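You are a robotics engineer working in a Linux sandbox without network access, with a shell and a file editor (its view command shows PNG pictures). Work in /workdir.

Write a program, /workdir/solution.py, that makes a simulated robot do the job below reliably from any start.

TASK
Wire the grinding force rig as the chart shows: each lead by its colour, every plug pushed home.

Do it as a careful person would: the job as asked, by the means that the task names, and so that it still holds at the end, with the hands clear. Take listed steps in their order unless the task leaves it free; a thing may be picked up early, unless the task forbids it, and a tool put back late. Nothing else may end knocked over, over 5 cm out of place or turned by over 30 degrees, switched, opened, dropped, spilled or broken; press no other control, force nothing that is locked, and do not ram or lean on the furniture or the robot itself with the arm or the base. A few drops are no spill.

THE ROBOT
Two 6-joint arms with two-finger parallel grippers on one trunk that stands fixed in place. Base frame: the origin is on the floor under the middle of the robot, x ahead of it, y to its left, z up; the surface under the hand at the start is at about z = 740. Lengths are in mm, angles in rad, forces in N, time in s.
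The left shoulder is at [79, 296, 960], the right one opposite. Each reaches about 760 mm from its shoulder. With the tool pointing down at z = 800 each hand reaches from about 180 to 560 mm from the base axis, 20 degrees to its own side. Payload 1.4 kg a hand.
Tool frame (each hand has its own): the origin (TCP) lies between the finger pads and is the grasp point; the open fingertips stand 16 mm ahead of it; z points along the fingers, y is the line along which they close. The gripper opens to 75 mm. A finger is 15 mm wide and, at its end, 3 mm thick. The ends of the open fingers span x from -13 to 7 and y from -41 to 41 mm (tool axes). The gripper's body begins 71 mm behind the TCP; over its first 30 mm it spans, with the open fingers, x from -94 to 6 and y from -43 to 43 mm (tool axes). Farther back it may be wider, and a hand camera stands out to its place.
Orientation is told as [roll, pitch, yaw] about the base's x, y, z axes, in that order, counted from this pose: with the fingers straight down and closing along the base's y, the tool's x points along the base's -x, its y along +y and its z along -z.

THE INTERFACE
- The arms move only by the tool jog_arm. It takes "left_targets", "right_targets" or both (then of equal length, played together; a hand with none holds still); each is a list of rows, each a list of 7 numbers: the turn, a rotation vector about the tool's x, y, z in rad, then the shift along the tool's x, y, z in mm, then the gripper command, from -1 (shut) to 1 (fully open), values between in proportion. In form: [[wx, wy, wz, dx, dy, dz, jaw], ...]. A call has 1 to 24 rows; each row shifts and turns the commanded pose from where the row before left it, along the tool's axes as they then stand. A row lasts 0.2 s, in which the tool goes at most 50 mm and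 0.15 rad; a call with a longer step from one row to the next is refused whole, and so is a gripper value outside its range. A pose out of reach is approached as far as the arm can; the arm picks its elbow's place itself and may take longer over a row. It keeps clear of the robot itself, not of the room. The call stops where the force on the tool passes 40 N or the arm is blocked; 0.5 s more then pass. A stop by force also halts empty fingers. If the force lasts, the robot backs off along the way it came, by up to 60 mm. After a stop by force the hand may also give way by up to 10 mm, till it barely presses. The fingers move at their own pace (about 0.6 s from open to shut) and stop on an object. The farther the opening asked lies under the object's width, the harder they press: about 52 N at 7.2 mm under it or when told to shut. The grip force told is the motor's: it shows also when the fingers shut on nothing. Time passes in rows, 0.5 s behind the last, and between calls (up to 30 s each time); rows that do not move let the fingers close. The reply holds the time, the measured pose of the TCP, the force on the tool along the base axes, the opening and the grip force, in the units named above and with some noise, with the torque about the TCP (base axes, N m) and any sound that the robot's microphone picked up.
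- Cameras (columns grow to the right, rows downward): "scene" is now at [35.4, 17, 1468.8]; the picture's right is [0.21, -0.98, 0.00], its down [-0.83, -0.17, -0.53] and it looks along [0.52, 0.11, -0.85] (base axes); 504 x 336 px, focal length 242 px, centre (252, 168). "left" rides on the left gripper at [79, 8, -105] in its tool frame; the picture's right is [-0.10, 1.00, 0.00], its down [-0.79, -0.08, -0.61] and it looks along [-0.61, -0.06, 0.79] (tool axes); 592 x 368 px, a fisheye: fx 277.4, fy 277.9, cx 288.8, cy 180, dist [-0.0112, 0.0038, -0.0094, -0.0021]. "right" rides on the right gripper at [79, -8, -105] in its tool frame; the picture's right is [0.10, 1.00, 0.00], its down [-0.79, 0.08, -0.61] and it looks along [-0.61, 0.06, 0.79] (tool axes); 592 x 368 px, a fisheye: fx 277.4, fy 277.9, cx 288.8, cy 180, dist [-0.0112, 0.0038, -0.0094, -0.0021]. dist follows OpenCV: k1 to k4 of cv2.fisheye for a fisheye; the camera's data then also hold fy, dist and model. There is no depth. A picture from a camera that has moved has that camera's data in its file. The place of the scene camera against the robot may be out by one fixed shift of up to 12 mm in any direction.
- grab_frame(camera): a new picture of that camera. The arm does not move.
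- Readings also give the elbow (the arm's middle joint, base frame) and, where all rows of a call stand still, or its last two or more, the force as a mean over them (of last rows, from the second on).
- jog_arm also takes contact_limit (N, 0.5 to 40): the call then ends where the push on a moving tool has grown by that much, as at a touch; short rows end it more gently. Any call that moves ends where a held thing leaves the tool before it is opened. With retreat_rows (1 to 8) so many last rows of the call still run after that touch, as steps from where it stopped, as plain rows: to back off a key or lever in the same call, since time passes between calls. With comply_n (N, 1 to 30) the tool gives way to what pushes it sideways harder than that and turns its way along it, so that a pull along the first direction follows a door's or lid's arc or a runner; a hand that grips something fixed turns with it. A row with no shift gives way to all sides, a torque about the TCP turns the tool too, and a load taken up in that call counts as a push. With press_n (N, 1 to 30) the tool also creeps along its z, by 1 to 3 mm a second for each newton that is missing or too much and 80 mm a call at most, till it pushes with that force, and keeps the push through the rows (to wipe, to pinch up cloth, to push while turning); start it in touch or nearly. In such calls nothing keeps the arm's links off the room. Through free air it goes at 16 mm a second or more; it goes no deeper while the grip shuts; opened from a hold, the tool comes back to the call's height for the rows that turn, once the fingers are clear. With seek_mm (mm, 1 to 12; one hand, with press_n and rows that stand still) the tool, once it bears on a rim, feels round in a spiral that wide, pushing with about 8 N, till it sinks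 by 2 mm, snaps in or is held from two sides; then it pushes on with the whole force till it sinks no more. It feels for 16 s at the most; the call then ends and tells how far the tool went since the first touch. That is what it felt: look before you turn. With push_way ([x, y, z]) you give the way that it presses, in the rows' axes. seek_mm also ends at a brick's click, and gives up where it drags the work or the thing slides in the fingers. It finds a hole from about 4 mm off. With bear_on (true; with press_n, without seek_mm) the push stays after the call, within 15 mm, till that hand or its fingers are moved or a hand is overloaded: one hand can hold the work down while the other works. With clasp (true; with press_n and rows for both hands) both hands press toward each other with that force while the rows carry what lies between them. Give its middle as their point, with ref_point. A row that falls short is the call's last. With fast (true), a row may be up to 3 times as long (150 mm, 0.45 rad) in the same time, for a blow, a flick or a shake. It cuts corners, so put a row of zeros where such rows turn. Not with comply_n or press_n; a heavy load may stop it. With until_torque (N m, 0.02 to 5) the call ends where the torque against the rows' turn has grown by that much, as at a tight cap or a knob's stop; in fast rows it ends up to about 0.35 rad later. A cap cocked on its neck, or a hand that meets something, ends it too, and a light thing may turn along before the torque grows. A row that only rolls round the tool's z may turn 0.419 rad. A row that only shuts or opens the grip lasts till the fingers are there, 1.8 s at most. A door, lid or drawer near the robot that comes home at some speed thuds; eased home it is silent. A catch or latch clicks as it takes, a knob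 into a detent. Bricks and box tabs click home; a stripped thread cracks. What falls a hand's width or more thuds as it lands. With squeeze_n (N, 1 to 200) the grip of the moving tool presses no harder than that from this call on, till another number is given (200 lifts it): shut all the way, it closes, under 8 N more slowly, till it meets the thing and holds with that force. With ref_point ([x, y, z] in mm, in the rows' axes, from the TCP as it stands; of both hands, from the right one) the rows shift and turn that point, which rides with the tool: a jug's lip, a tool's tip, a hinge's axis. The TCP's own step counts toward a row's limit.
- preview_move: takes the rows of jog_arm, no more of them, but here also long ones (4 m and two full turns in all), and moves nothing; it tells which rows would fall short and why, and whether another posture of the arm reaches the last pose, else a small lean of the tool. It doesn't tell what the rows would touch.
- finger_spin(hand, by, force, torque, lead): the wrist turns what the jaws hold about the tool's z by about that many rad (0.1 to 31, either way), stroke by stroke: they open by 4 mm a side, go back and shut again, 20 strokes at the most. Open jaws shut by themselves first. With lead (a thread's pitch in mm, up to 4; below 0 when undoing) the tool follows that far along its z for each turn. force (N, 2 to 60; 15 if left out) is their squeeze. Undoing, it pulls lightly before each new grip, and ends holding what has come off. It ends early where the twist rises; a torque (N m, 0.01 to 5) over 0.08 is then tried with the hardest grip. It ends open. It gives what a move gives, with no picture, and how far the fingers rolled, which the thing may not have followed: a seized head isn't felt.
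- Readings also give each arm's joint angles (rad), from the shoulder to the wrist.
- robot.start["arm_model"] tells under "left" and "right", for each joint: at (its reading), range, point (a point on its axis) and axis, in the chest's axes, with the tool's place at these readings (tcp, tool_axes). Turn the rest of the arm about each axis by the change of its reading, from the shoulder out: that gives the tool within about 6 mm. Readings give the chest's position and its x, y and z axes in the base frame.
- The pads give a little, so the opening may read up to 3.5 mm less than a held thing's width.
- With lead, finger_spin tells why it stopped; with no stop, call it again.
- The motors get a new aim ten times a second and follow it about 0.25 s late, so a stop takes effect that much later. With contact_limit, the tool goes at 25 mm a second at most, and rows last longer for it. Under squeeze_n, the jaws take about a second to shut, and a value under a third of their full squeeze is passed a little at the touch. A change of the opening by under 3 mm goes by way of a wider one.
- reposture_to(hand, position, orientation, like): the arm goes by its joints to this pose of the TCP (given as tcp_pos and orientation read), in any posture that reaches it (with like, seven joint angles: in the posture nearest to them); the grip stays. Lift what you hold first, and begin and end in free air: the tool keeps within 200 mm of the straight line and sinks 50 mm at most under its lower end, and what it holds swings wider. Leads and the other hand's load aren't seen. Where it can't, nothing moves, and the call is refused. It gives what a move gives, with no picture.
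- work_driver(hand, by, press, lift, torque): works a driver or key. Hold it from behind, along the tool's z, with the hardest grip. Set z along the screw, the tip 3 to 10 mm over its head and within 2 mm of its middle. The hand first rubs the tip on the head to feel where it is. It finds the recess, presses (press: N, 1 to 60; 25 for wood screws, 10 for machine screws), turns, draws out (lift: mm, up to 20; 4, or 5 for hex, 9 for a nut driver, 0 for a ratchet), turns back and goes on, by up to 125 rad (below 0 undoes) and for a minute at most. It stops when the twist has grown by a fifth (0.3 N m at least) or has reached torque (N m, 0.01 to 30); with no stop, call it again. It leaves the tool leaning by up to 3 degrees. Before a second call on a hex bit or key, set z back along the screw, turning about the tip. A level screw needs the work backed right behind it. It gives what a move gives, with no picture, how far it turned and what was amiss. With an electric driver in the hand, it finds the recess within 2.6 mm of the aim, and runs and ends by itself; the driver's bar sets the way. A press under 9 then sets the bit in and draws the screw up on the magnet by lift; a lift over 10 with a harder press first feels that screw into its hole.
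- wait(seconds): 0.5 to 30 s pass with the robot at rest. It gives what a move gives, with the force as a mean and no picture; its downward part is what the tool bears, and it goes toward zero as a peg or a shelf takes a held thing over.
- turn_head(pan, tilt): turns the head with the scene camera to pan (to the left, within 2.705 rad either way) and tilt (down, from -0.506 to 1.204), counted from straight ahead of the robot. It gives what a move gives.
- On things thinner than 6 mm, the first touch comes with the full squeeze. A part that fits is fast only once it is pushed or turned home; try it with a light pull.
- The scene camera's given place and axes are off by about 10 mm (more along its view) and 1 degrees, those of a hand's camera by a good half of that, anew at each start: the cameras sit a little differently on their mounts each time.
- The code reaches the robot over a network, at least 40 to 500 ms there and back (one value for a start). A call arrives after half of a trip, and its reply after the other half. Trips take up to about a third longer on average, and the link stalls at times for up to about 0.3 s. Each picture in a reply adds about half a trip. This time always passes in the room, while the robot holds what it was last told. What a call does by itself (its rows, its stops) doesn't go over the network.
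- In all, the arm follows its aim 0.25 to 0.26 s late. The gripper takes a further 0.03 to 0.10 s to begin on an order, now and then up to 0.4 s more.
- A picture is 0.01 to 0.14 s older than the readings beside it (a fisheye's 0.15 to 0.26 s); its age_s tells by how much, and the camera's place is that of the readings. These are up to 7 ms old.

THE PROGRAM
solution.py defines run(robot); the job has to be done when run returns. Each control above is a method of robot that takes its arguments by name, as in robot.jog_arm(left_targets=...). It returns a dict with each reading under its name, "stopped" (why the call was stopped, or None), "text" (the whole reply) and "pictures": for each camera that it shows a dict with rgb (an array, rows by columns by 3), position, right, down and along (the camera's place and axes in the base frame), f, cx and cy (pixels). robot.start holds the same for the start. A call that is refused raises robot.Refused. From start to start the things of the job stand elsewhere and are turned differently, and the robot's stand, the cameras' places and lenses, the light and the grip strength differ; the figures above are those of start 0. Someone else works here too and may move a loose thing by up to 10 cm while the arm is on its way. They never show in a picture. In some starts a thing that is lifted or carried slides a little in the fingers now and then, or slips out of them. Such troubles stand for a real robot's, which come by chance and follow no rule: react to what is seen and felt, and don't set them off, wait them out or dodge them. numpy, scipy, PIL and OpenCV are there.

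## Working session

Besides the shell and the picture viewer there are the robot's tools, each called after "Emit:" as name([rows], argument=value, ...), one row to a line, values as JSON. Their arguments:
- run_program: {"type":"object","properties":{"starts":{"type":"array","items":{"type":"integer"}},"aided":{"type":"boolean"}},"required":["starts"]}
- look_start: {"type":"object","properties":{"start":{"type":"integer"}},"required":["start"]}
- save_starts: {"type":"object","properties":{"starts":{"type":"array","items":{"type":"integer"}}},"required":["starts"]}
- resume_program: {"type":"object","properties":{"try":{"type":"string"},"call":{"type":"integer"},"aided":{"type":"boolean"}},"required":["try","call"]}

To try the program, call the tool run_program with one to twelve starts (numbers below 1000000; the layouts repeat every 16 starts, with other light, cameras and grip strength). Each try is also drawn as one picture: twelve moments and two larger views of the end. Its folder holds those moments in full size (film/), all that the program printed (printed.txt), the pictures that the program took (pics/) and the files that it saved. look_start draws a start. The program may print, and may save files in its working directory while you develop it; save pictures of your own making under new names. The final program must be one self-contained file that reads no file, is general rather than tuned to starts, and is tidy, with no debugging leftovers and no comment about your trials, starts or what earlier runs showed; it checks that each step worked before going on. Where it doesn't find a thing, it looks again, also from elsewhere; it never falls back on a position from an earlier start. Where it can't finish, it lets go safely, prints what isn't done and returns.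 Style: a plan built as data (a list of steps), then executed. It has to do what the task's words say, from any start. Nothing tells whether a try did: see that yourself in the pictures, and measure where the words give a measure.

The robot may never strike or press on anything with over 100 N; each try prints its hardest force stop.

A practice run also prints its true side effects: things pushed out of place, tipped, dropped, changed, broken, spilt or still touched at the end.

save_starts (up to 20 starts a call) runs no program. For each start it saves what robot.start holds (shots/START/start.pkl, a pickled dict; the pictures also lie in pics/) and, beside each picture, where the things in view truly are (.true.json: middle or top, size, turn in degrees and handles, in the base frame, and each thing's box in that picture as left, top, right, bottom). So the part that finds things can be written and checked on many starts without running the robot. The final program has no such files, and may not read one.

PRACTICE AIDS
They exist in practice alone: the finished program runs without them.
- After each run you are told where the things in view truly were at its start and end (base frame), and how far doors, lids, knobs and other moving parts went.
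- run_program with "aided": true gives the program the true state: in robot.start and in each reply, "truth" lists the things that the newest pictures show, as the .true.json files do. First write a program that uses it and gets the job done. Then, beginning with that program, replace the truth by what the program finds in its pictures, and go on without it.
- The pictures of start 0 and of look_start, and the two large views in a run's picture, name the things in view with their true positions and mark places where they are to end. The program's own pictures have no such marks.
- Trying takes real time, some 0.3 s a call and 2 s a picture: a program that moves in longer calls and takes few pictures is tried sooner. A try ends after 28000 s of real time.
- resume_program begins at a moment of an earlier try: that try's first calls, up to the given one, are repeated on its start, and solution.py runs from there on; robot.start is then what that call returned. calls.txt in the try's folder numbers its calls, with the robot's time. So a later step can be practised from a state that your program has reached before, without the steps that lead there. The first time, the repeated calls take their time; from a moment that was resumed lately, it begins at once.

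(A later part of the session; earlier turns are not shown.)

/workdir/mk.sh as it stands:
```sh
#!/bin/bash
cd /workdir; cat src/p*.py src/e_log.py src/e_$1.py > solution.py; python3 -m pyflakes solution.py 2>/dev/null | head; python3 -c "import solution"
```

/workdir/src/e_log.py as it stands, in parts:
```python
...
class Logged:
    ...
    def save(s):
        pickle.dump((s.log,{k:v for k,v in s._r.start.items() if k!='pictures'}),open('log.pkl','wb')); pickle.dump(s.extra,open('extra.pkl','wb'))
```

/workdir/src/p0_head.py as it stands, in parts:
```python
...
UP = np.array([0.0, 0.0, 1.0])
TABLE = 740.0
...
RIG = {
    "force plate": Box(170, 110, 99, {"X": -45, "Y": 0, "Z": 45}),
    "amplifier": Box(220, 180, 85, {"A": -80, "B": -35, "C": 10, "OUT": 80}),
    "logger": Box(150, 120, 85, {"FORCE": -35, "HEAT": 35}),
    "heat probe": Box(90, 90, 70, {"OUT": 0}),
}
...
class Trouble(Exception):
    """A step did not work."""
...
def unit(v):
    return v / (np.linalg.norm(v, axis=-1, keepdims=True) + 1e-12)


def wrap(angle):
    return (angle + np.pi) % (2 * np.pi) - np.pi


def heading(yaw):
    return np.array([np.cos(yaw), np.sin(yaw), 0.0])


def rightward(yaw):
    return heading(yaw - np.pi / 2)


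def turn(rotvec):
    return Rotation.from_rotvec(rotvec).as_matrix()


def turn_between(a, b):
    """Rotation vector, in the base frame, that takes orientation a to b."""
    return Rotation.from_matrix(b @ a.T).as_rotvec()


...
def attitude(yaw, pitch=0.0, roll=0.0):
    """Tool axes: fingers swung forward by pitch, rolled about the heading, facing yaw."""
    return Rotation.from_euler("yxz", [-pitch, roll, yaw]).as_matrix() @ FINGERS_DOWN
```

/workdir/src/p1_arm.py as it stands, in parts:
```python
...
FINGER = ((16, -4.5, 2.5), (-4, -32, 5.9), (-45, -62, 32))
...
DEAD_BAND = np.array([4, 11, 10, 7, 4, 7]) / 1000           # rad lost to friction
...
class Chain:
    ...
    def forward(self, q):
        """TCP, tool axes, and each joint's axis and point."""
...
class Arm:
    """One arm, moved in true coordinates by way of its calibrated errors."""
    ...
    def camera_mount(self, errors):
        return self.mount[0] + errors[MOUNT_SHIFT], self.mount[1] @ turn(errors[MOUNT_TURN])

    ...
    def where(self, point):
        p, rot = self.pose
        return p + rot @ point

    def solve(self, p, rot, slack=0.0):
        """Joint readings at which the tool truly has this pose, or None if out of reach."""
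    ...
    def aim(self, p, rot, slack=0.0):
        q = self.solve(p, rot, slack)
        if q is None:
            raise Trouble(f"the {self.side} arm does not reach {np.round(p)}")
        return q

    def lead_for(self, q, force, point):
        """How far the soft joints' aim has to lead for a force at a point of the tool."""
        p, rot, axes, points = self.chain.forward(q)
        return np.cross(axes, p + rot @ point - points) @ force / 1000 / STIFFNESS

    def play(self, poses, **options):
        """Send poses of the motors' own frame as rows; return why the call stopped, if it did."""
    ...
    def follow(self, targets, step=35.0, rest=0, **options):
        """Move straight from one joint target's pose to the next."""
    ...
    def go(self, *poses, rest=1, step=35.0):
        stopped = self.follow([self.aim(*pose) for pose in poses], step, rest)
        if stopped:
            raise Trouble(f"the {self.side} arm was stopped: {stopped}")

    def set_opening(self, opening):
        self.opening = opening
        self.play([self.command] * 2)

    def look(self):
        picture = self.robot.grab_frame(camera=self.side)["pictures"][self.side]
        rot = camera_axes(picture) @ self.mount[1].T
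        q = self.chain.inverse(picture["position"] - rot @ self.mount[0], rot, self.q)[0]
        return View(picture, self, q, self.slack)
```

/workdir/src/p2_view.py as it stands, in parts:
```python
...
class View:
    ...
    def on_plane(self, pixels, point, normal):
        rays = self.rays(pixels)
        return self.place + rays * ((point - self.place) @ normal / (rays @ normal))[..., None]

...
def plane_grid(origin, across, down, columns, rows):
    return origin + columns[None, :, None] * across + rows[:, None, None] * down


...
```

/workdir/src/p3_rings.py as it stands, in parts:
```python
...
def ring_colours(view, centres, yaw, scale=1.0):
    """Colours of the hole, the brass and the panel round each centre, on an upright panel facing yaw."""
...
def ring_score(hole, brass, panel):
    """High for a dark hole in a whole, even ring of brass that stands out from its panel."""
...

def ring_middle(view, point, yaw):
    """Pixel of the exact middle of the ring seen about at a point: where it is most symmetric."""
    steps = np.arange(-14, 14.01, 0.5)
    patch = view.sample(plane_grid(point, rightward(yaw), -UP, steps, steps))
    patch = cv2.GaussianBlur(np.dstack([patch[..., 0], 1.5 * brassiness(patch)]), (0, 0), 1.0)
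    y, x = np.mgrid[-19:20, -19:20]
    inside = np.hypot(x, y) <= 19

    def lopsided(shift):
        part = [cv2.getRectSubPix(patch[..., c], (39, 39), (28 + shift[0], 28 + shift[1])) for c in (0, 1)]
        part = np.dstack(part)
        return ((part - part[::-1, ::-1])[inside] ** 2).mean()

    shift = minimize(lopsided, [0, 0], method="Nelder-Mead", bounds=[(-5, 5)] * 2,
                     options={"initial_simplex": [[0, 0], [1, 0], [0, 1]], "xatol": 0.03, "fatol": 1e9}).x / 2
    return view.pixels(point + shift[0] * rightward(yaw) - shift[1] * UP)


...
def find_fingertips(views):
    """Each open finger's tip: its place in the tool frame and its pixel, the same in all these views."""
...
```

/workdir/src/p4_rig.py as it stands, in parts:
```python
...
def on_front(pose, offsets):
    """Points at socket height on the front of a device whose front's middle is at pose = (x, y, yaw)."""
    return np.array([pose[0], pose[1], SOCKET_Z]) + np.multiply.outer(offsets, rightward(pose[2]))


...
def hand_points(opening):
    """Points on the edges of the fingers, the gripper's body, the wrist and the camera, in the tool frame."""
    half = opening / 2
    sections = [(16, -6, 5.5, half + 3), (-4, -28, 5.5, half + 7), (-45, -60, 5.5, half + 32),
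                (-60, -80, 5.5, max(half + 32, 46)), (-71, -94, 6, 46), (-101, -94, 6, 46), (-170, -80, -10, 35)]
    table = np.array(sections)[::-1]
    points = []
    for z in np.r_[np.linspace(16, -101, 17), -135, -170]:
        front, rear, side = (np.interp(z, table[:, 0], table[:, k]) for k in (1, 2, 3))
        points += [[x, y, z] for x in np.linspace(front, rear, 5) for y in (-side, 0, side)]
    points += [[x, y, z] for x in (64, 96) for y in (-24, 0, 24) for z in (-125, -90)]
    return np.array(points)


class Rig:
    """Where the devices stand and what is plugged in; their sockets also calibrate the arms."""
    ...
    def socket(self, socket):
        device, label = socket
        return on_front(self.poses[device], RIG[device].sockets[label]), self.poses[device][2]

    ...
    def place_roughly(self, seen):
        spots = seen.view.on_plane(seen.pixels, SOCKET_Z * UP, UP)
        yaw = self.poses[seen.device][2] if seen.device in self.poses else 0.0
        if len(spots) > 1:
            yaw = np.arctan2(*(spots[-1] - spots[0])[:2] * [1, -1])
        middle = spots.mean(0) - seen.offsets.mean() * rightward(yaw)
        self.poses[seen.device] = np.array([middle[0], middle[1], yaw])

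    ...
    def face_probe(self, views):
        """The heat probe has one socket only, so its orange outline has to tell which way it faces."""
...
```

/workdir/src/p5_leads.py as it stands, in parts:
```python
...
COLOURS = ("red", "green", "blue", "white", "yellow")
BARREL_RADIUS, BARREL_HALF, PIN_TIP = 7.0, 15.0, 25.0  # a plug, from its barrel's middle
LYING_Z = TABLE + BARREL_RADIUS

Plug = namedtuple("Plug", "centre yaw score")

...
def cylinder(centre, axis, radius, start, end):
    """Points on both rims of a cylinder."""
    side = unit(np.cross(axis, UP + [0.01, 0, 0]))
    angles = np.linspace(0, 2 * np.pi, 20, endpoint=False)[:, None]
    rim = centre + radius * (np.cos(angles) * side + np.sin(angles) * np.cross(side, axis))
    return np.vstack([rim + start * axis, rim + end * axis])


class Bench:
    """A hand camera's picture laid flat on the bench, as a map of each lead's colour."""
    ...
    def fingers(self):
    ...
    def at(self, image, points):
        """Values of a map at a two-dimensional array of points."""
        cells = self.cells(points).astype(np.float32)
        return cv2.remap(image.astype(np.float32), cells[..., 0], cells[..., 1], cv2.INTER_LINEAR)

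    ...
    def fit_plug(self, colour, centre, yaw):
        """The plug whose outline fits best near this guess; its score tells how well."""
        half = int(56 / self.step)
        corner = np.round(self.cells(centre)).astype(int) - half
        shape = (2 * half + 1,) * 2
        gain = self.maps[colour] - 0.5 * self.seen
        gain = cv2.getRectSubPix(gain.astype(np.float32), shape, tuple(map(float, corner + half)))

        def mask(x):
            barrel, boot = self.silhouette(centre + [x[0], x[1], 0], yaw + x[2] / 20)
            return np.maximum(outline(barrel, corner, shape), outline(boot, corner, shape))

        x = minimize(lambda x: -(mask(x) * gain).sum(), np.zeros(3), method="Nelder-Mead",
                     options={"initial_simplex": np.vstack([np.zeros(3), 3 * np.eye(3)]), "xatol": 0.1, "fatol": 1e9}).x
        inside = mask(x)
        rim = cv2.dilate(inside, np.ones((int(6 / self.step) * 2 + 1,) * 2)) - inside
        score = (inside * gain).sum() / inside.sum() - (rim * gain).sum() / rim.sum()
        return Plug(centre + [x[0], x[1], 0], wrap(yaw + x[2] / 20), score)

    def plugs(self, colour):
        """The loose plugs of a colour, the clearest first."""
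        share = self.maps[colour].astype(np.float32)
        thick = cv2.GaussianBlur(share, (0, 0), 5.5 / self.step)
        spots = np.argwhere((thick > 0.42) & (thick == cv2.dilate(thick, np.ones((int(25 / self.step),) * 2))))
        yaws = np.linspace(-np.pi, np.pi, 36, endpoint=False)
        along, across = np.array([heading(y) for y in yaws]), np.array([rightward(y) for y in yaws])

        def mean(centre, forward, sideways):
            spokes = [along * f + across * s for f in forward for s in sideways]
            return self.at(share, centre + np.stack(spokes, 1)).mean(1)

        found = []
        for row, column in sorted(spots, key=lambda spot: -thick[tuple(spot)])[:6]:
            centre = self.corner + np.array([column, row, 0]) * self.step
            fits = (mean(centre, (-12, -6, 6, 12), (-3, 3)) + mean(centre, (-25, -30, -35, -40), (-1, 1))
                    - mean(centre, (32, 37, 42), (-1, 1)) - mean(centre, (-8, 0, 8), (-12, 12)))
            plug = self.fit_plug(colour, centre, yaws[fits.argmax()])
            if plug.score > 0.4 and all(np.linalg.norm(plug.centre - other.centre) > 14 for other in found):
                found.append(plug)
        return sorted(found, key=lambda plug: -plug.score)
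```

View /workdir/v/a.png

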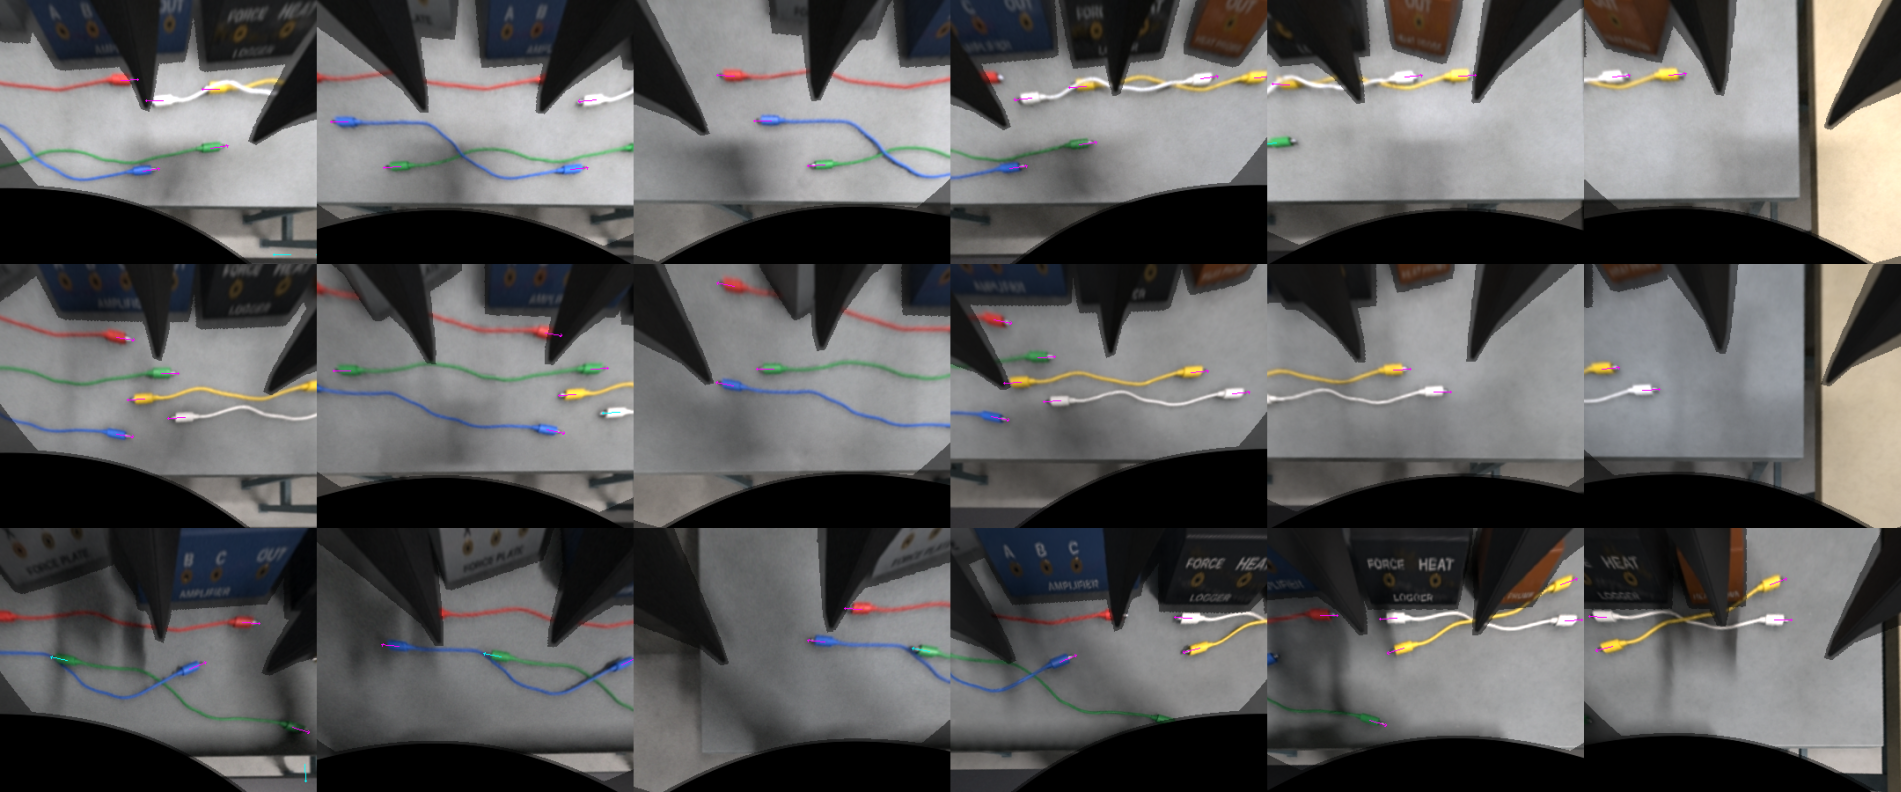

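```bash
cd /workdir; python3 - <<'E'
s=open('src/p5_leads.py').read()
s=s.replace('''        gain = self.maps[colour] - 0.5 * self.seen
        gain = cv2.getRectSubPix(gain.astype(np.float32), shape, tuple(map(float, corner + half)))
''','''        columns, rows = np.meshgrid(*(np.arange(shape[0], dtype=np.float32) + np.float32(c) for c in corner))
        share, seen = (cv2.remap(image.astype(np.float32), columns, rows, cv2.INTER_NEAREST)
                       for image in (self.maps[colour], self.seen))
        gain = share - 0.1 - 0.4 * seen
''')
s=s.replace('''        score = (inside * gain).sum() / inside.sum() - (rim * gain).sum() / rim.sum()
''','''        score = (inside * share).sum() / (inside.sum() + 1) - (rim * (share + 0.5 - 0.5 * seen)).sum() / (rim.sum() + 1)
''')
s=s.replace("            if plug.score > 0.4 and all(","            if plug.score > 0.35 and plug.centre[0] > BENCH_EDGE and all(")
s=s.replace("LYING_Z = TABLE + BARREL_RADIUS\n","LYING_Z = TABLE + BARREL_RADIUS\nBENCH_EDGE = 210.0\n")
s=s.replace('''    def plugs(self, colour):''','''    def clutter(self, colour, centre, yaw, opening, behind, ahead):
        """Area (mm2) of other leads in the patch that the fingers would sweep there."""
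        along, across = np.arange(-behind, ahead + 1.0), np.arange(-opening / 2 - 5, opening / 2 + 5.1)
        points = plane_grid(centre, rightward(yaw), heading(yaw), across, along)
        others = np.max([self.at(self.maps[c], points) for c in COLOURS if c != colour], 0)
        others[(along > BARREL_HALF - 2)[:, None] & (abs(across) < 4)] = 0  # a pin shines white
        own = self.at(self.maps[colour], points) * (abs(across) > 11.5)
        return (np.maximum(others, own) > 0.5).sum()

    def plugs(self, colour):''')
open('src/p5_leads.py','w').write(s)

s=open('src/p1_arm.py').read()
s=s.replace('''    def set_opening(self''','''    def trace(self, targets):
        """One row for each joint target."""
        return self.play([self.chain.forward(q)[:2] for q in targets])

    def settle(self, pose, way, point, tolerance):
        """Come to rest at a pose from one side, in spite of friction.

        The same short stroke is repeated until the lead that each joint needs is known.
        Returns that lead and each joint's sense of turning; both hold for going on along the way.
        """
        p, rot = pose
        sense = np.sign(self.aim(p + 5 * way, rot) - self.aim(p, rot))
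        goal, start = self.aim(p, rot, sense), self.aim(p - 6 * way, rot, sense)
        lead = 0.9 * sense * DEAD_BAND
        self.go((p - 6 * way, rot), rest=0)
        for _ in range(4):
            wound = start + lead - 2.4 * sense * DEAD_BAND
            if self.trace([wound, wound, *np.linspace(start, goal, 4) + lead]):
                raise Trouble(f"the {self.side} arm met something: {self.reply['stopped']}")
            self.slack = sense
            lead = lead + goal - self.q
            off = self.where(point) - p - rot @ point
            print('      settle', off, (goal - self.q) * 1000) #D
            if np.linalg.norm(off - 0.7 * (off @ way) * way) < tolerance:
                break
        return lead, sense

    def set_opening(self''')
open('src/p1_arm.py','w').write(s)

s=open('src/p4_rig.py').read()
a=s.index("    sections = [");b=s.index("    table = np.array(sections)")
s=s[:a]+'''    sections = [(z, front, 5.5, half + thick) for z, front, thick in FINGER]
    sections += [(-60, -80, 5.5, max(half + 32, 46)), (-71, -94, 6, 46), (-101, -94, 6, 46), (-170, -80, -10, 35)]
'''+s[b:]
open('src/p4_rig.py','w').write(s)
s=open('src/p3_rings.py').read()
s=s.replace("def ring_middle(view, point, yaw):","def ring_middle(view, point, yaw, radius=9.5):").replace("np.hypot(x, y) <= 19","np.hypot(x, y) <= 2 * radius")
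open('src/p3_rings.py','w').write(s)
E
cat > src/p6_job.py <<'E'

# ---------------------------------------------------------------- the job

FINGERTIP = np.array([5.5, 0.0, 16.0])  # the fingers' rear corner, which is lowest when they are swung forward
PITCH = 0.65                            # swung this far, the fingers bring a plug home without meeting the panel
PLUG_WIDTH = 11.8                       # the opening read with a barrel in the fingers
DEPTH_HOME = 10.0

Grasp = namedtuple("Grasp", "yaw pitch roll opening")


class Hold(namedtuple("Hold", "centre pitch")):
    """A plug in the fingers: its barrel's middle in the tool frame, and the hand's pitch at which it is level."""

    @property
    def axis(self):
        return attitude(0, self.pitch)[0]

    @property
    def tip(self):
        return self.centre + PIN_TIP * self.axis

    def pose(self, tip, yaw, roll=0.0, nod=0.0):
        rot = attitude(yaw, self.pitch + nod, roll)
        return tip - rot @ self.tip, rot


def grasp_pose(spot, grasp, height=0.0):
    """The hand's pose with its fingertips this far over the bench, on either side of a spot."""
    rot = attitude(grasp.yaw, grasp.pitch, grasp.roll)
    upward = attitude(grasp.yaw, 0, grasp.roll) @ -UP
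    lowest = TABLE + height + (grasp.opening / 2 + 2) * abs(np.sin(grasp.roll))
    corner = spot - 6.5 * heading(grasp.yaw) + upward * (lowest - spot[2]) / upward[2]
    return corner - rot @ FINGERTIP, rot


class Job:
    """The steps of the plan, and what they know of the bench."""

    def __init__(self, robot):
        self.robot = robot
        self.arms = {side: Arm(robot, side) for side in ("left", "right")}
        self.rig = Rig()
        self.loose = {colour: [] for colour in COLOURS}
        self.parked = set()

    # ------------------------------------------------------------ getting about

    def clearance(self, poses, opening, hold=None):
        points = hand_points(opening)
        if hold:
            points = np.vstack([points, hold.tip, cylinder(hold.centre, hold.axis, BARREL_RADIUS, -15, 15)[::5]])
        return self.rig.distance(np.array([p + points @ rot.T for p, rot in poses])).min()

    def travel(self, arm, goal, hold=None, rest=1):
        """Go to a pose by the lowest way that keeps clear of the rig."""
        start = arm.pose
        opening = max(arm.opening, arm.width) if hold is None else PLUG_WIDTH
        needed = min(15.0, self.clearance([start, goal], opening, hold) - 3)
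        best = None
        for back, height in ((0, 0), (0, 805), (40, 805), (80, 820), (0, 860), (60, 860), (0, 930), (80, 930)):
            if height == 0 and np.linalg.norm(goal[0] - start[0]) > 70 and min(goal[0][2], start[0][2]) < 805:
                continue
            way = [(np.array([p[0] - back, p[1], max(p[2], height)]), rot) for p, rot in (start, goal)] + [goal]
            between = [(p0 + (p1 - p0) * k, turn(turn_between(rot0, rot1) * k) @ rot0)
                       for (p0, rot0), (p1, rot1) in zip([start] + way, way) for k in np.linspace(0.1, 1, 10)]
            room = self.clearance(between, opening, hold)
            if (best is None or room > best[0]) and all(arm.solve(*pose) is not None for pose in between[9::5]):
                best = room, way
                if room >= needed:
                    break
        if best is None or best[0] < min(needed, 3):
            raise Trouble(f"no clear way for the {arm.side} arm")
        way = [pose for pose, last in zip(best[1], [start] + best[1])
               if pose is goal or np.linalg.norm(pose[0] - last[0]) + 99 * np.linalg.norm(pose[1] - last[1]) > 4]
        arm.go(*way, rest=rest, step=25 if hold else 40)

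    def park(self, side):
        arm = self.arms[side]
        if side not in self.parked:
            self.travel(arm, (np.array([190.0, arm.sign * 550, 1000]), attitude(arm.sign * 0.9)), rest=0)
            self.parked.add(side)

    def use(self, side):
        """An arm to work with, the other being out of its way."""
        self.park("left" if side == "right" else "right")
        self.parked.discard(side)
        return self.arms[side]

    # ------------------------------------------------------------ looking

    def survey(self, side, devices):
        """Find these devices and calibrate the arm on their sockets."""
        arm, rig = self.use(side), self.rig
        arm.opening = 75.0
        views = []

        def look_from(pose):
            self.travel(arm, pose)
            views.append(arm.look())
            for seen in rig.sightings(views[-1]):
                if seen.device not in rig.poses:
                    rig.place_roughly(seen)

        def calibrate():
            sightings = [seen for view in views for seen in rig.sightings(view) if seen.device in rig.poses]
            found = sorted({seen.device for seen in sightings})
            return sightings, rig.calibrate(arm, sightings, find_fingertips(views), found)

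        stands = [(360, 350, 930), (360, 100, 930), (400, 230, 910), (400, 0, 920), (400, 450, 910), (300, 230, 940)]
        for count, (x, y, z) in enumerate(stands):
            if count < 2 or not set(devices) <= set(rig.poses):
                look_from((np.array([x, arm.sign * y, z], float), attitude(0, 0.6)))
        if not set(devices) <= set(rig.poses):
            raise Trouble("not found: " + ", ".join(sorted(set(devices) - set(rig.poses))))
        angles = ((0.65, 0.55, 0.45, -0.25), (0, 0.36, 0.75, 0), (-0.65, 0.5, 0.6, 0.25))
        for device in devices:
            calibrate()
            for swing, rise, pitch, roll in angles[::-arm.sign]:
                middle, yaw = on_front(rig.poses[device], 0.0), rig.poses[device][2] / 2
                rot = attitude(yaw + 1.25 * swing, pitch, roll)
                for distance in (250, 290, 340):
                    camera = middle + distance * (np.sin(rise) * UP - np.cos(rise) * heading(yaw + swing))
                    pose = camera - rot @ arm.mount[0], rot
                    if arm.solve(*pose) is not None and self.clearance([pose], 75) > 30:
                        look_from(pose)
                        break
        sightings, misfit = calibrate()
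        if "heat probe" in devices:
            rig.face_probe([seen.view for seen in sightings if seen.device == "heat probe"])
        print(side, len(views), len(sightings), np.round(np.sort(misfit)[[len(misfit)//2,-3,-2,-1]], 2)) #D
        self.robot.extra.append((side, arm.errors.copy(), {k: v.copy() for k, v in rig.poses.items()})) #D

    def look_down(self, arm, spot, reach=150.0, step=1.0):
        """Look at the bench round a spot from above, and note the plugs there."""
        arm.opening = 75.0
        bearing = np.arctan2(spot[1] - arm.chain.points[0, 1], spot[0] - arm.chain.points[0, 0])
        for height, pitch in ((225, 0.1), (225, 0.3), (265, 0.1), (265, 0.3), (225, 0.5), (265, 0.5), (300, 0.3)):
            yaw = 0.4 * bearing
            rot = attitude(yaw, pitch)
            camera = spot + height * (UP - heading(yaw) / np.tan(1.28 - pitch))
            pose = camera - rot @ arm.mount[0], rot
            if arm.solve(*pose) is not None and self.clearance([pose], 75) > 20:
                self.travel(arm, pose)
                break
        else:
            raise Trouble(f"the {arm.side} arm cannot look at {np.round(spot)}")
        view = arm.look()
        bench = Bench(view, self.rig, spot, reach, step)
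        for colour, known in self.loose.items():
            found = [plug for plug in bench.plugs(colour)]
            for plug in known:
                in_sight = bench.at(bench.seen, plane_grid(plug.centre, heading(0), rightward(0), *[np.arange(-30, 31, 10)] * 2))
                again = [other for other in found if np.linalg.norm(other.centre - plug.centre) < 45]
                if in_sight.mean() < 0.95 and all(other.score < plug.score for other in again):
                    found = [other for other in found if not any(other is o for o in again)] + [plug]
            self.loose[colour] = sorted(found, key=lambda plug: -plug.score)
        return bench

    def search(self, side):
        """Look over this arm's side of the bench for loose plugs."""
        arm = self.use(side)
        for y in (20, 250, 470):
            self.look_down(arm, np.array([340.0, arm.sign * y, LYING_Z]), 260.0, 1.5)
        print({c: [(p.centre[:2].round(), round(np.degrees(p.yaw)), round(float(p.score), 2)) for p in l] for c, l in self.loose.items()}) #D

    # ------------------------------------------------------------ taking a plug

    def choose_grasp(self, arm, bench, colour, plug):
        options = []
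        for opening in (26, 23, 20):
            clutter = bench.clutter(colour, plug.centre, plug.yaw, opening, 21, 26)
            for roll in (0, 0.12, -0.12, 0.22, -0.22):
                grasp = Grasp(plug.yaw, PITCH, roll, opening)
                poses = [grasp_pose(plug.centre, grasp, height) for height in (0, 35)]
                room = self.clearance(poses, opening)
                if room > 4 and all(arm.solve(*pose) is not None for pose in poses):
                    options.append((clutter + 40 * abs(roll) + (26 - opening) + 2 * max(0, 10 - room), clutter, grasp))
        print('   grasp', sorted(options)[:1]) #D
        return min(options)[2] if options else None

    def close_on(self, arm, spot, grasp):
        """Set the fingertips down on the bench on either side of a spot and shut them."""
        down = attitude(grasp.yaw, 0, grasp.roll) @ UP
        lead, sense = arm.settle(grasp_pose(spot, grasp, 19), down, FINGERTIP, 1.2)
        path = [arm.aim(*grasp_pose(spot, grasp, height), sense) + lead for height in (14, 9, 5, 2, 0)]
        arm.trace(path + [path[-1] + arm.lead_for(path[-1], -2.5 * UP, FINGERTIP)] * 2)
        print('   down', arm.where(FINGERTIP) - grasp_pose(spot, grasp)[0] - grasp_pose(spot, grasp)[1] @ FINGERTIP, arm.reply['stopped']) #D
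        arm.set_opening(0.0)

    def take(self, arm, colour, plug, grasp):
        arm.opening = grasp.opening
        self.travel(arm, grasp_pose(plug.centre, grasp, 38))
        near = Bench(arm.look(), self.rig, plug.centre, 90.0, 0.7).fit_plug(colour, plug.centre, plug.yaw)
        shift = near.centre - plug.centre
        along = shift @ heading(plug.yaw)
        print('   near', round(along, 1), round(shift @ rightward(plug.yaw), 1), round(np.degrees(wrap(near.yaw - plug.yaw)), 1), near.score) #D
        if near.score < 0.25 or np.linalg.norm(shift) > 9 or abs(wrap(near.yaw - plug.yaw)) > 0.2:
            raise Trouble(f"the {colour} plug is no longer where it was")
        spot = near.centre - 0.6 * along * heading(plug.yaw)
        grasp = grasp._replace(yaw=plug.yaw + wrap(near.yaw - plug.yaw) / 2)
        self.close_on(arm, spot, grasp)
        p, rot = arm.pose
        print('   width', arm.width) #D
        corner = p + rot @ FINGERTIP
        level = unit(rot.T @ heading(grasp.yaw) * [1, 0, 1])
        centre = rot.T @ (spot + (corner[2] + 0.5 - TABLE) * UP * (grasp.roll == 0) - p) * [1, 0, 1]
        hold = Hold(centre, np.arctan2(level[2], -level[0]))
        arm.go(grasp_pose(spot, grasp, 40), step=10)
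        if abs(arm.width - PLUG_WIDTH) > 1.5:
            raise Trouble(f"the fingers missed the {colour} plug")
        arm.look()
        self.robot.extra.append(('hold', len(self.robot.log) - 1, colour, tuple(hold), arm.width)) #D
        return hold

    # ------------------------------------------------------------ plugging in

    def aim_at(self, arm, hold, socket, roll):
        """Bring the plug before its socket and measure where that is, looking between the fingers."""
        device = socket[0]
        camera = arm.camera_mount(arm.errors)[0]
        for gap in (100, 45, 45, 45):
            point, yaw = self.rig.socket(socket)
            ring = hold.tip + gap * hold.axis
            aside = camera[1] * (1 - np.linalg.norm(ring - camera) / np.linalg.norm(hold.centre - camera))
            p, rot = hold.pose(point - gap * heading(yaw), yaw, roll)
            self.travel(arm, (p - aside * rot[:, 1] + (10 if gap > 50 else -5) * UP, rot), hold)
            if gap < 50:
                arm.settle((p - aside * rot[:, 1] - 5 * UP, rot), heading(yaw), hold.tip, 1.5)
            view = arm.look()
            self.robot.extra.append(('aim', len(self.robot.log) - 1, socket, gap, point, yaw)) #D
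            rise = 0.0
            for seen in self.rig.sightings(view):
                if seen.device == device:
                    rise = self.rig.follow(seen)
                    print('   follow', seen.offsets, self.rig.socket(socket)[0] - point, round(rise, 2)) #D
            now, yaw = self.rig.socket(socket)
            if gap < 50 and np.linalg.norm(now - point) < 3:
                ring = view.on_plane(ring_middle(view, now + rise * UP, yaw, 6.0), now, heading(yaw))
                print('   ring', ring - now, ring_score(*ring_colours(view, ring[None], yaw))) #D
                return ring, yaw
        raise Trouble(f"{socket} does not hold still")

    def push_home(self, arm, hold, point, yaw, roll):
        """Feed the pin in and rock the plug under a growing push; True once it snaps."""
        inward = heading(yaw)
        lead, sense = arm.settle(hold.pose(point - 4 * inward, yaw, roll), inward, hold.tip, 0.5)
        arm.look() #D

        def joints(depth, force, swing=0.0, nod=0.0):
            q = arm.aim(*hold.pose(point + depth * inward, yaw + swing, roll, nod), sense)
            return q + arm.lead_for(q, force * inward, hold.tip)

        def state(): #D
            d = arm.where(hold.tip) - point #D
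            return np.array([d @ inward, d @ rightward(yaw), d[2]]), arm.reply['stopped'] or '', [l for l in arm.reply['text'].split('\n') if 'heard' in l], arm.width #D
        arm.trace([joints(depth, force) + lead for depth, force in ((-2.5, 0), (-1, 0), (0.5, 0), (2, 1), (3, 2), (3, 3))])
        print('   in', *state()) #D
        rocking = ((0, 0), (1, 0), (0, 1), (-1, 0), (0, -1), (1, 0), (0, 0), (0, 0))
        for force in (6, 8.5, 10.5, 12):
            depth = (arm.where(hold.tip) - point) @ inward
            if depth > DEPTH_HOME + 8:
                break
            arm.trace([joints(min(depth + 1, DEPTH_HOME), force, 0.07 * swing, 0.06 * nod) for swing, nod in rocking])
            print('   push', force, *state()) #D
            if "snap" in arm.reply["text"]:
                break
        snapped = "snap" in arm.reply["text"]
        depth = (arm.where(hold.tip) - point) @ inward
        arm.trace([joints(depth - 2, force) for force in (5, 2, 0, 0)])
        print('   rest', *state()) #D
        arm.look() #D
        if not snapped:
            arm.trace([joints(depth - 2 - 2 * k, -2, 0.05 * swing, 0.05 * nod) for k, (swing, nod) in enumerate(rocking)])
            print('   out', *state()) #D
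        return snapped

    def plug_in(self, arm, hold, colour, socket):
        point, yaw = self.rig.socket(socket)
        roll = max((0, 0.15, -0.15, 0.3, -0.3), key=lambda roll: min(8, self.clearance(
            [hold.pose(point + depth * heading(yaw), yaw, roll) for depth in (-60, -25, 10)], 24)) - abs(roll))
        for aside, above in ((0, 0), (0, 0), (0, 2.5), (0, -2.5)):
            point, yaw = self.aim_at(arm, hold, socket, roll)
            if self.push_home(arm, hold, point + aside * rightward(yaw) + above * UP, yaw, roll):
                break
        else:
            raise Trouble(f"the {colour} plug does not go into {socket}")
        self.rig.plugged[socket] = colour
        arm.set_opening(24.0)
        p, rot = arm.pose
        arm.go((p + 25 * UP - 4 * heading(yaw), rot), (p + 55 * UP - 30 * heading(yaw), rot), step=15)
        arm.look()
        self.robot.extra.append(('home', len(self.robot.log) - 1, socket, colour, point, yaw)) #D

    def connect(self, side, colour, socket, end):
        arm = self.use(side)
        free = 2 - list(self.rig.plugged.values()).count(colour)
        guess = max(self.loose[colour][:free], key=lambda plug: end * plug.centre[1])
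        bench = self.look_down(arm, guess.centre)
        plug = min(bench.plugs(colour), key=lambda plug: np.linalg.norm(plug.centre - guess.centre))
        print(colour, socket, plug.centre, round(np.degrees(plug.yaw)), plug.score, 'call', self.robot.n) #D
        grasp = self.choose_grasp(arm, bench, colour, plug)
        if grasp is None:
            raise Trouble("no grasp")
        hold = self.take(arm, colour, plug, grasp)
        self.loose[colour] = [other for other in self.loose[colour] if np.linalg.norm(other.centre - plug.centre) > 30]
        self.plug_in(arm, hold, colour, socket)

E
cat > src/e_try.py <<'E'
def run(robot):
    import sys,io
    out=sys.stdout;sys.stdout=open('trace.txt','w')
    robot=Logged(robot); job=Job(robot)
    try:
        job.park('left');job.park('right')
        P,A,L,H=RIG
        for side,devs,leads in(('left',[P,A],[('red',(P,'X'),(A,'B')),('green',(P,'Y'),(A,'C')),('blue',(P,'Z'),(A,'A'))]),('right',[H,L,A],[('white',(A,'OUT'),(L,'FORCE')),('yellow',(L,'HEAT'),(H,'OUT'))])):
            job.survey(side,devs);job.search(side)
            for c,a,b in leads:
                for sk,end in((a,1),(b,-1)):
                    try: job.connect(side,c,sk,end)
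                    except (Trouble,ValueError) as e:
                        print('TROUBLE',e);print('TROUBLE',c,sk,e,file=out);arm=job.arms[side];arm.set_opening(30);p,r=arm.pose;arm.go((p+[-30,0,50],r))
            job.park(side)
    except Exception: traceback.print_exc()
    print(len(job.rig.plugged),'plugged',file=out)
    sys.stdout.close();sys.stdout=out
    robot.save()
E
./mk.sh try
```

```text
(no output)
```

Emit:
run_program(starts=[1])

```text
start 1: the program ran to its end; ended at 78 s after 53 calls; force stops 0; side effects: fr red a is still touched; picture: runs/022_start1/film.png
truly, at the start (base frame, mm): red lead middle [427.0, 315.0, 742.0]; red plug middle [432.0, 519.0, 746.0], turned -1.0 degrees; red plug middle [422.0, 110.0, 746.0], turned -1.0 degrees; green lead middle [379.0, 282.0, 742.0]; green plug middle [395.0, 486.0, 746.0], turned -4.0 degrees; green plug middle [364.0, 77.0, 746.0], turned -4.0 degrees; blue lead middle [292.0, 309.0, 742.0]; blue plug middle [285.0, 514.0, 746.0], turned 2.0 degrees; blue plug middle [299.0, 104.0, 746.0], turned 2.0 degrees; white lead middle [438.0, -154.0, 742.0]; white plug middle [418.0, -11.0, 746.0], turned 8.0 degrees; white plug middle [459.0, -298.0, 746.0], turned 8.0 degrees; yellow lead middle [345.0, -163.0, 742.0]; yellow plug middle [335.0, -19.0, 746.0], turned 4.0 degrees; yellow plug middle [355.0, -307.0, 746.0], turned 4.0 degrees; force plate middle [579.0, 374.0, 789.0], turned -110.0 degrees
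truly, at the end (base frame, mm): red lead middle [401.0, 336.0, 751.0]; red plug middle [519.0, 440.0, 777.0], turned -111.0 degrees; red plug middle [414.0, 150.0, 746.0], turned 16.0 degrees; green lead middle [379.0, 282.0, 742.0]; green plug middle [395.0, 486.0, 746.0], turned -4.0 degrees; green plug middle [364.0, 77.0, 746.0], turned -4.0 degrees; blue lead middle [292.0, 309.0, 742.0]; blue plug middle [285.0, 514.0, 746.0], turned 2.0 degrees; blue plug middle [299.0, 104.0, 746.0], turned 2.0 degrees; white lead middle [438.0, -154.0, 742.0]; white plug middle [418.0, -11.0, 746.0], turned 8.0 degrees; white plug middle [459.0, -298.0, 746.0], turned 8.0 degrees; yellow lead middle [345.0, -163.0, 742.0]; yellow plug middle [335.0, -19.0, 746.0], turned 4.0 degrees; yellow plug middle [355.0, -307.0, 746.0], turned 4.0 degrees; force plate middle [579.0, 374.0, 789.0], turned -110.0 degrees
Traceback (most recent call last):
  File "solution.py", line 1111, in run
    try: job.connect(side,c,sk,end)
         ~~~~~~~~~~~^^^^^^^^^^^^^^^
  File "solution.py", line 1085, in connect
    self.plug_in(arm, hold, colour, socket)
    ~~~~~~~~~~~~^^^^^^^^^^^^^^^^^^^^^^^^^^^
  File "solution.py", line 1062, in plug_in
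    if self.push_home(arm, hold, point + aside * rightward(yaw) + above * UP, yaw, roll):
       ~~~~~~~~~~~~~~^^^^^^^^^^^^^^^^^^^^^^^^^^^^^^^^^^^^^^^^^^^^^^^^^^^^^^^^^^^^^^^^^^^
  File "solution.py", line 1048, in push_home
    arm.trace([joints(depth - 2, force) for force in (5, 2, 0, 0)])
    ~~~~~~~~~^^^^^^^^^^^^^^^^^^^^^^^^^^^^^^^^^^^^^^^^^^^^^^^^^^^^^^
  File "solution.py", line 242, in trace
    return self.play([self.chain.forward(q)[:2] for q in targets])
           ~~~~~~~~~^^^^^^^^^^^^^^^^^^^^^^^^^^^^^^^^^^^^^^^^^^^^^^
  File "solution.py", line 216, in play
    self.take_reply(self.robot.jog_arm(**{self.side + "_targets": rows[first:first + 24]}, **options))
                    ~~~~~~~~~~~~~~~~~~^^^^^^^^^^^^^^^^^^^^^^^^^^^^^^^^^^^^^^^^^^^^^^^^^^^^^^^^^^^^^^^
  File "solution.py", line 1096, in jog_arm
    def jog_arm(s,**k): s.n+=1; return s._r.jog_arm(**k)
                                       ~~~~~~~~~~~~^^^^^
Refused: row 1 steps farther than a row can; nothing moved
0 plugged
```

```bash
cd /workdir && cat runs/022_start1/trace.txt; cat runs/022_start1/printed.txt | tail -30; ls runs/022_start1 runs/022_start1/pics; wc -l src/*.py
```

```text
left 8 16 [0.35 0.64 0.67 0.86]
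{'red': [(array([419., 107.]), -92, 0.75), (array([430., 516.]), 90, 0.74)], 'green': [(array([393., 483.]), 85, 0.74), (array([361.,  74.]), -93, 0.74)], 'blue': [(array([284., 512.]), 92, 0.8), (array([295., 101.]), -88, 0.76)], 'white': [(array([413., -19.]), 99, 0.6)], 'yellow': [(array([331., -23.]), 92, 0.73)]}
red ('force plate', 'X') [430.14 516.45 747.  ] 88 0.7643736 call 26
   grasp [(np.int64(0), np.int64(0), Grasp(yaw=np.float64(1.5406077453744844), pitch=0.65, roll=0, opening=26))]
   near -1.5 -0.1 0.3 0.8346288
      settle [-1.69  0.13 -2.68] [ 3.49 -6.09 -0.64  0.57  3.78  0.4 ]
      settle [-0.29 -0.78  0.44] [-1.35  2.75 -2.33 -0.75  0.55  1.09]
   down [-1.2  -0.13 -0.8 ] None
   width 11.7
   follow [45.] [0.24 0.82 0.  ] -0.22
      settle [-0.13  0.02 -0.83] [-1.73 -1.12 -0.61  1.65 -5.01 -4.55]
   follow [45.] [-0.18 -0.16  0.  ] -0.03
   ring [-0.05 -0.14 -0.28] [0.54]
      settle [-0.26  0.47 -1.77] [ 1.19 -3.85 -2.6   6.87  0.2   0.45]
      settle [-0.04  0.95  0.62] [ 1.84  1.23  0.51 -0.92  0.15  2.27]
      settle [0.02 0.89 0.68] [  1.53  -0.67   7.01 -10.18  -0.51  -0.89]
      settle [-1.39 -1.83 -1.52] [-2.99  0.27 -5.54  1.21 -2.   -1.83]
   in [-2.66  2.85 -2.4 ]  [] 11.7
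   push 6 [-2.37  3.18 -1.62]  [] 11.7
   push 8.5 [-1.44  3.94 -0.76]  [] 11.7
   push 10.5 [-0.66  4.21 -0.59]  [] 11.7
   push 12 [ 0.15  4.68 -0.32]  [] 11.7
Traceback (most recent call last):
  File "solution.py", line 1111, in run
    try: job.connect(side,c,sk,end)
         ~~~~~~~~~~~^^^^^^^^^^^^^^^
  File "solution.py", line 1085, in connect
    self.plug_in(arm, hold, colour, socket)
    ~~~~~~~~~~~~^^^^^^^^^^^^^^^^^^^^^^^^^^^
  File "solution.py", line 1062, in plug_in
    if self.push_home(arm, hold, point + aside * rightward(yaw) + above * UP, yaw, roll):
       ~~~~~~~~~~~~~~^^^^^^^^^^^^^^^^^^^^^^^^^^^^^^^^^^^^^^^^^^^^^^^^^^^^^^^^^^^^^^^^^^^
  File "solution.py", line 1048, in push_home
    arm.trace([joints(depth - 2, force) for force in (5, 2, 0, 0)])
    ~~~~~~~~~^^^^^^^^^^^^^^^^^^^^^^^^^^^^^^^^^^^^^^^^^^^^^^^^^^^^^^
  File "solution.py", line 242, in trace
    return self.play([self.chain.forward(q)[:2] for q in targets])
           ~~~~~~~~~^^^^^^^^^^^^^^^^^^^^^^^^^^^^^^^^^^^^^^^^^^^^^^
  File "solution.py", line 216, in play
    self.take_reply(self.robot.jog_arm(**{self.side + "_targets": rows[first:first + 24]}, **options))
                    ~~~~~~~~~~~~~~~~~~^^^^^^^^^^^^^^^^^^^^^^^^^^^^^^^^^^^^^^^^^^^^^^^^^^^^^^^^^^^^^^^
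  File "solution.py", line 1096, in jog_arm
    def jog_arm(s,**k): s.n+=1; return s._r.jog_arm(**k)
                                       ~~~~~~~~~~~~^^^^^
Refused: row 1 steps farther than a row can; nothing moved
0 plugged
runs/022_start1:
calls.txt
extra.pkl
film
film.png
log.pkl
pics
printed.txt
solution.py
trace.txt

runs/022_start1/pics:
000_left.json
000_left.png
000_right.json
000_right.png
000_scene.json
000_scene.png
005_left.json
005_left.png
007_left.json
007_left.png
010_left.json
010_left.png
012_left.json
012_left.png
015_left.json
015_left.png
017_left.json
017_left.png
020_left.json
020_left.png
022_left.json
022_left.png
025_left.json
025_left.png
027_left.json
027_left.png
030_left.json
030_left.png
032_left.json
032_left.png
035_left.json
035_left.png
043_left.json
043_left.png
046_left.json
046_left.png
050_left.json
050_left.png
058_left.json
058_left.png
   12 src/e_collect.py
   13 src/e_log.py
   19 src/e_try.py
   63 src/p0_head.py
  213 src/p1_arm.py
   94 src/p2_view.py
  104 src/p3_rings.py
  169 src/p4_rig.py
  135 src/p5_leads.py
  308 src/p6_job.py
 1130 total
```

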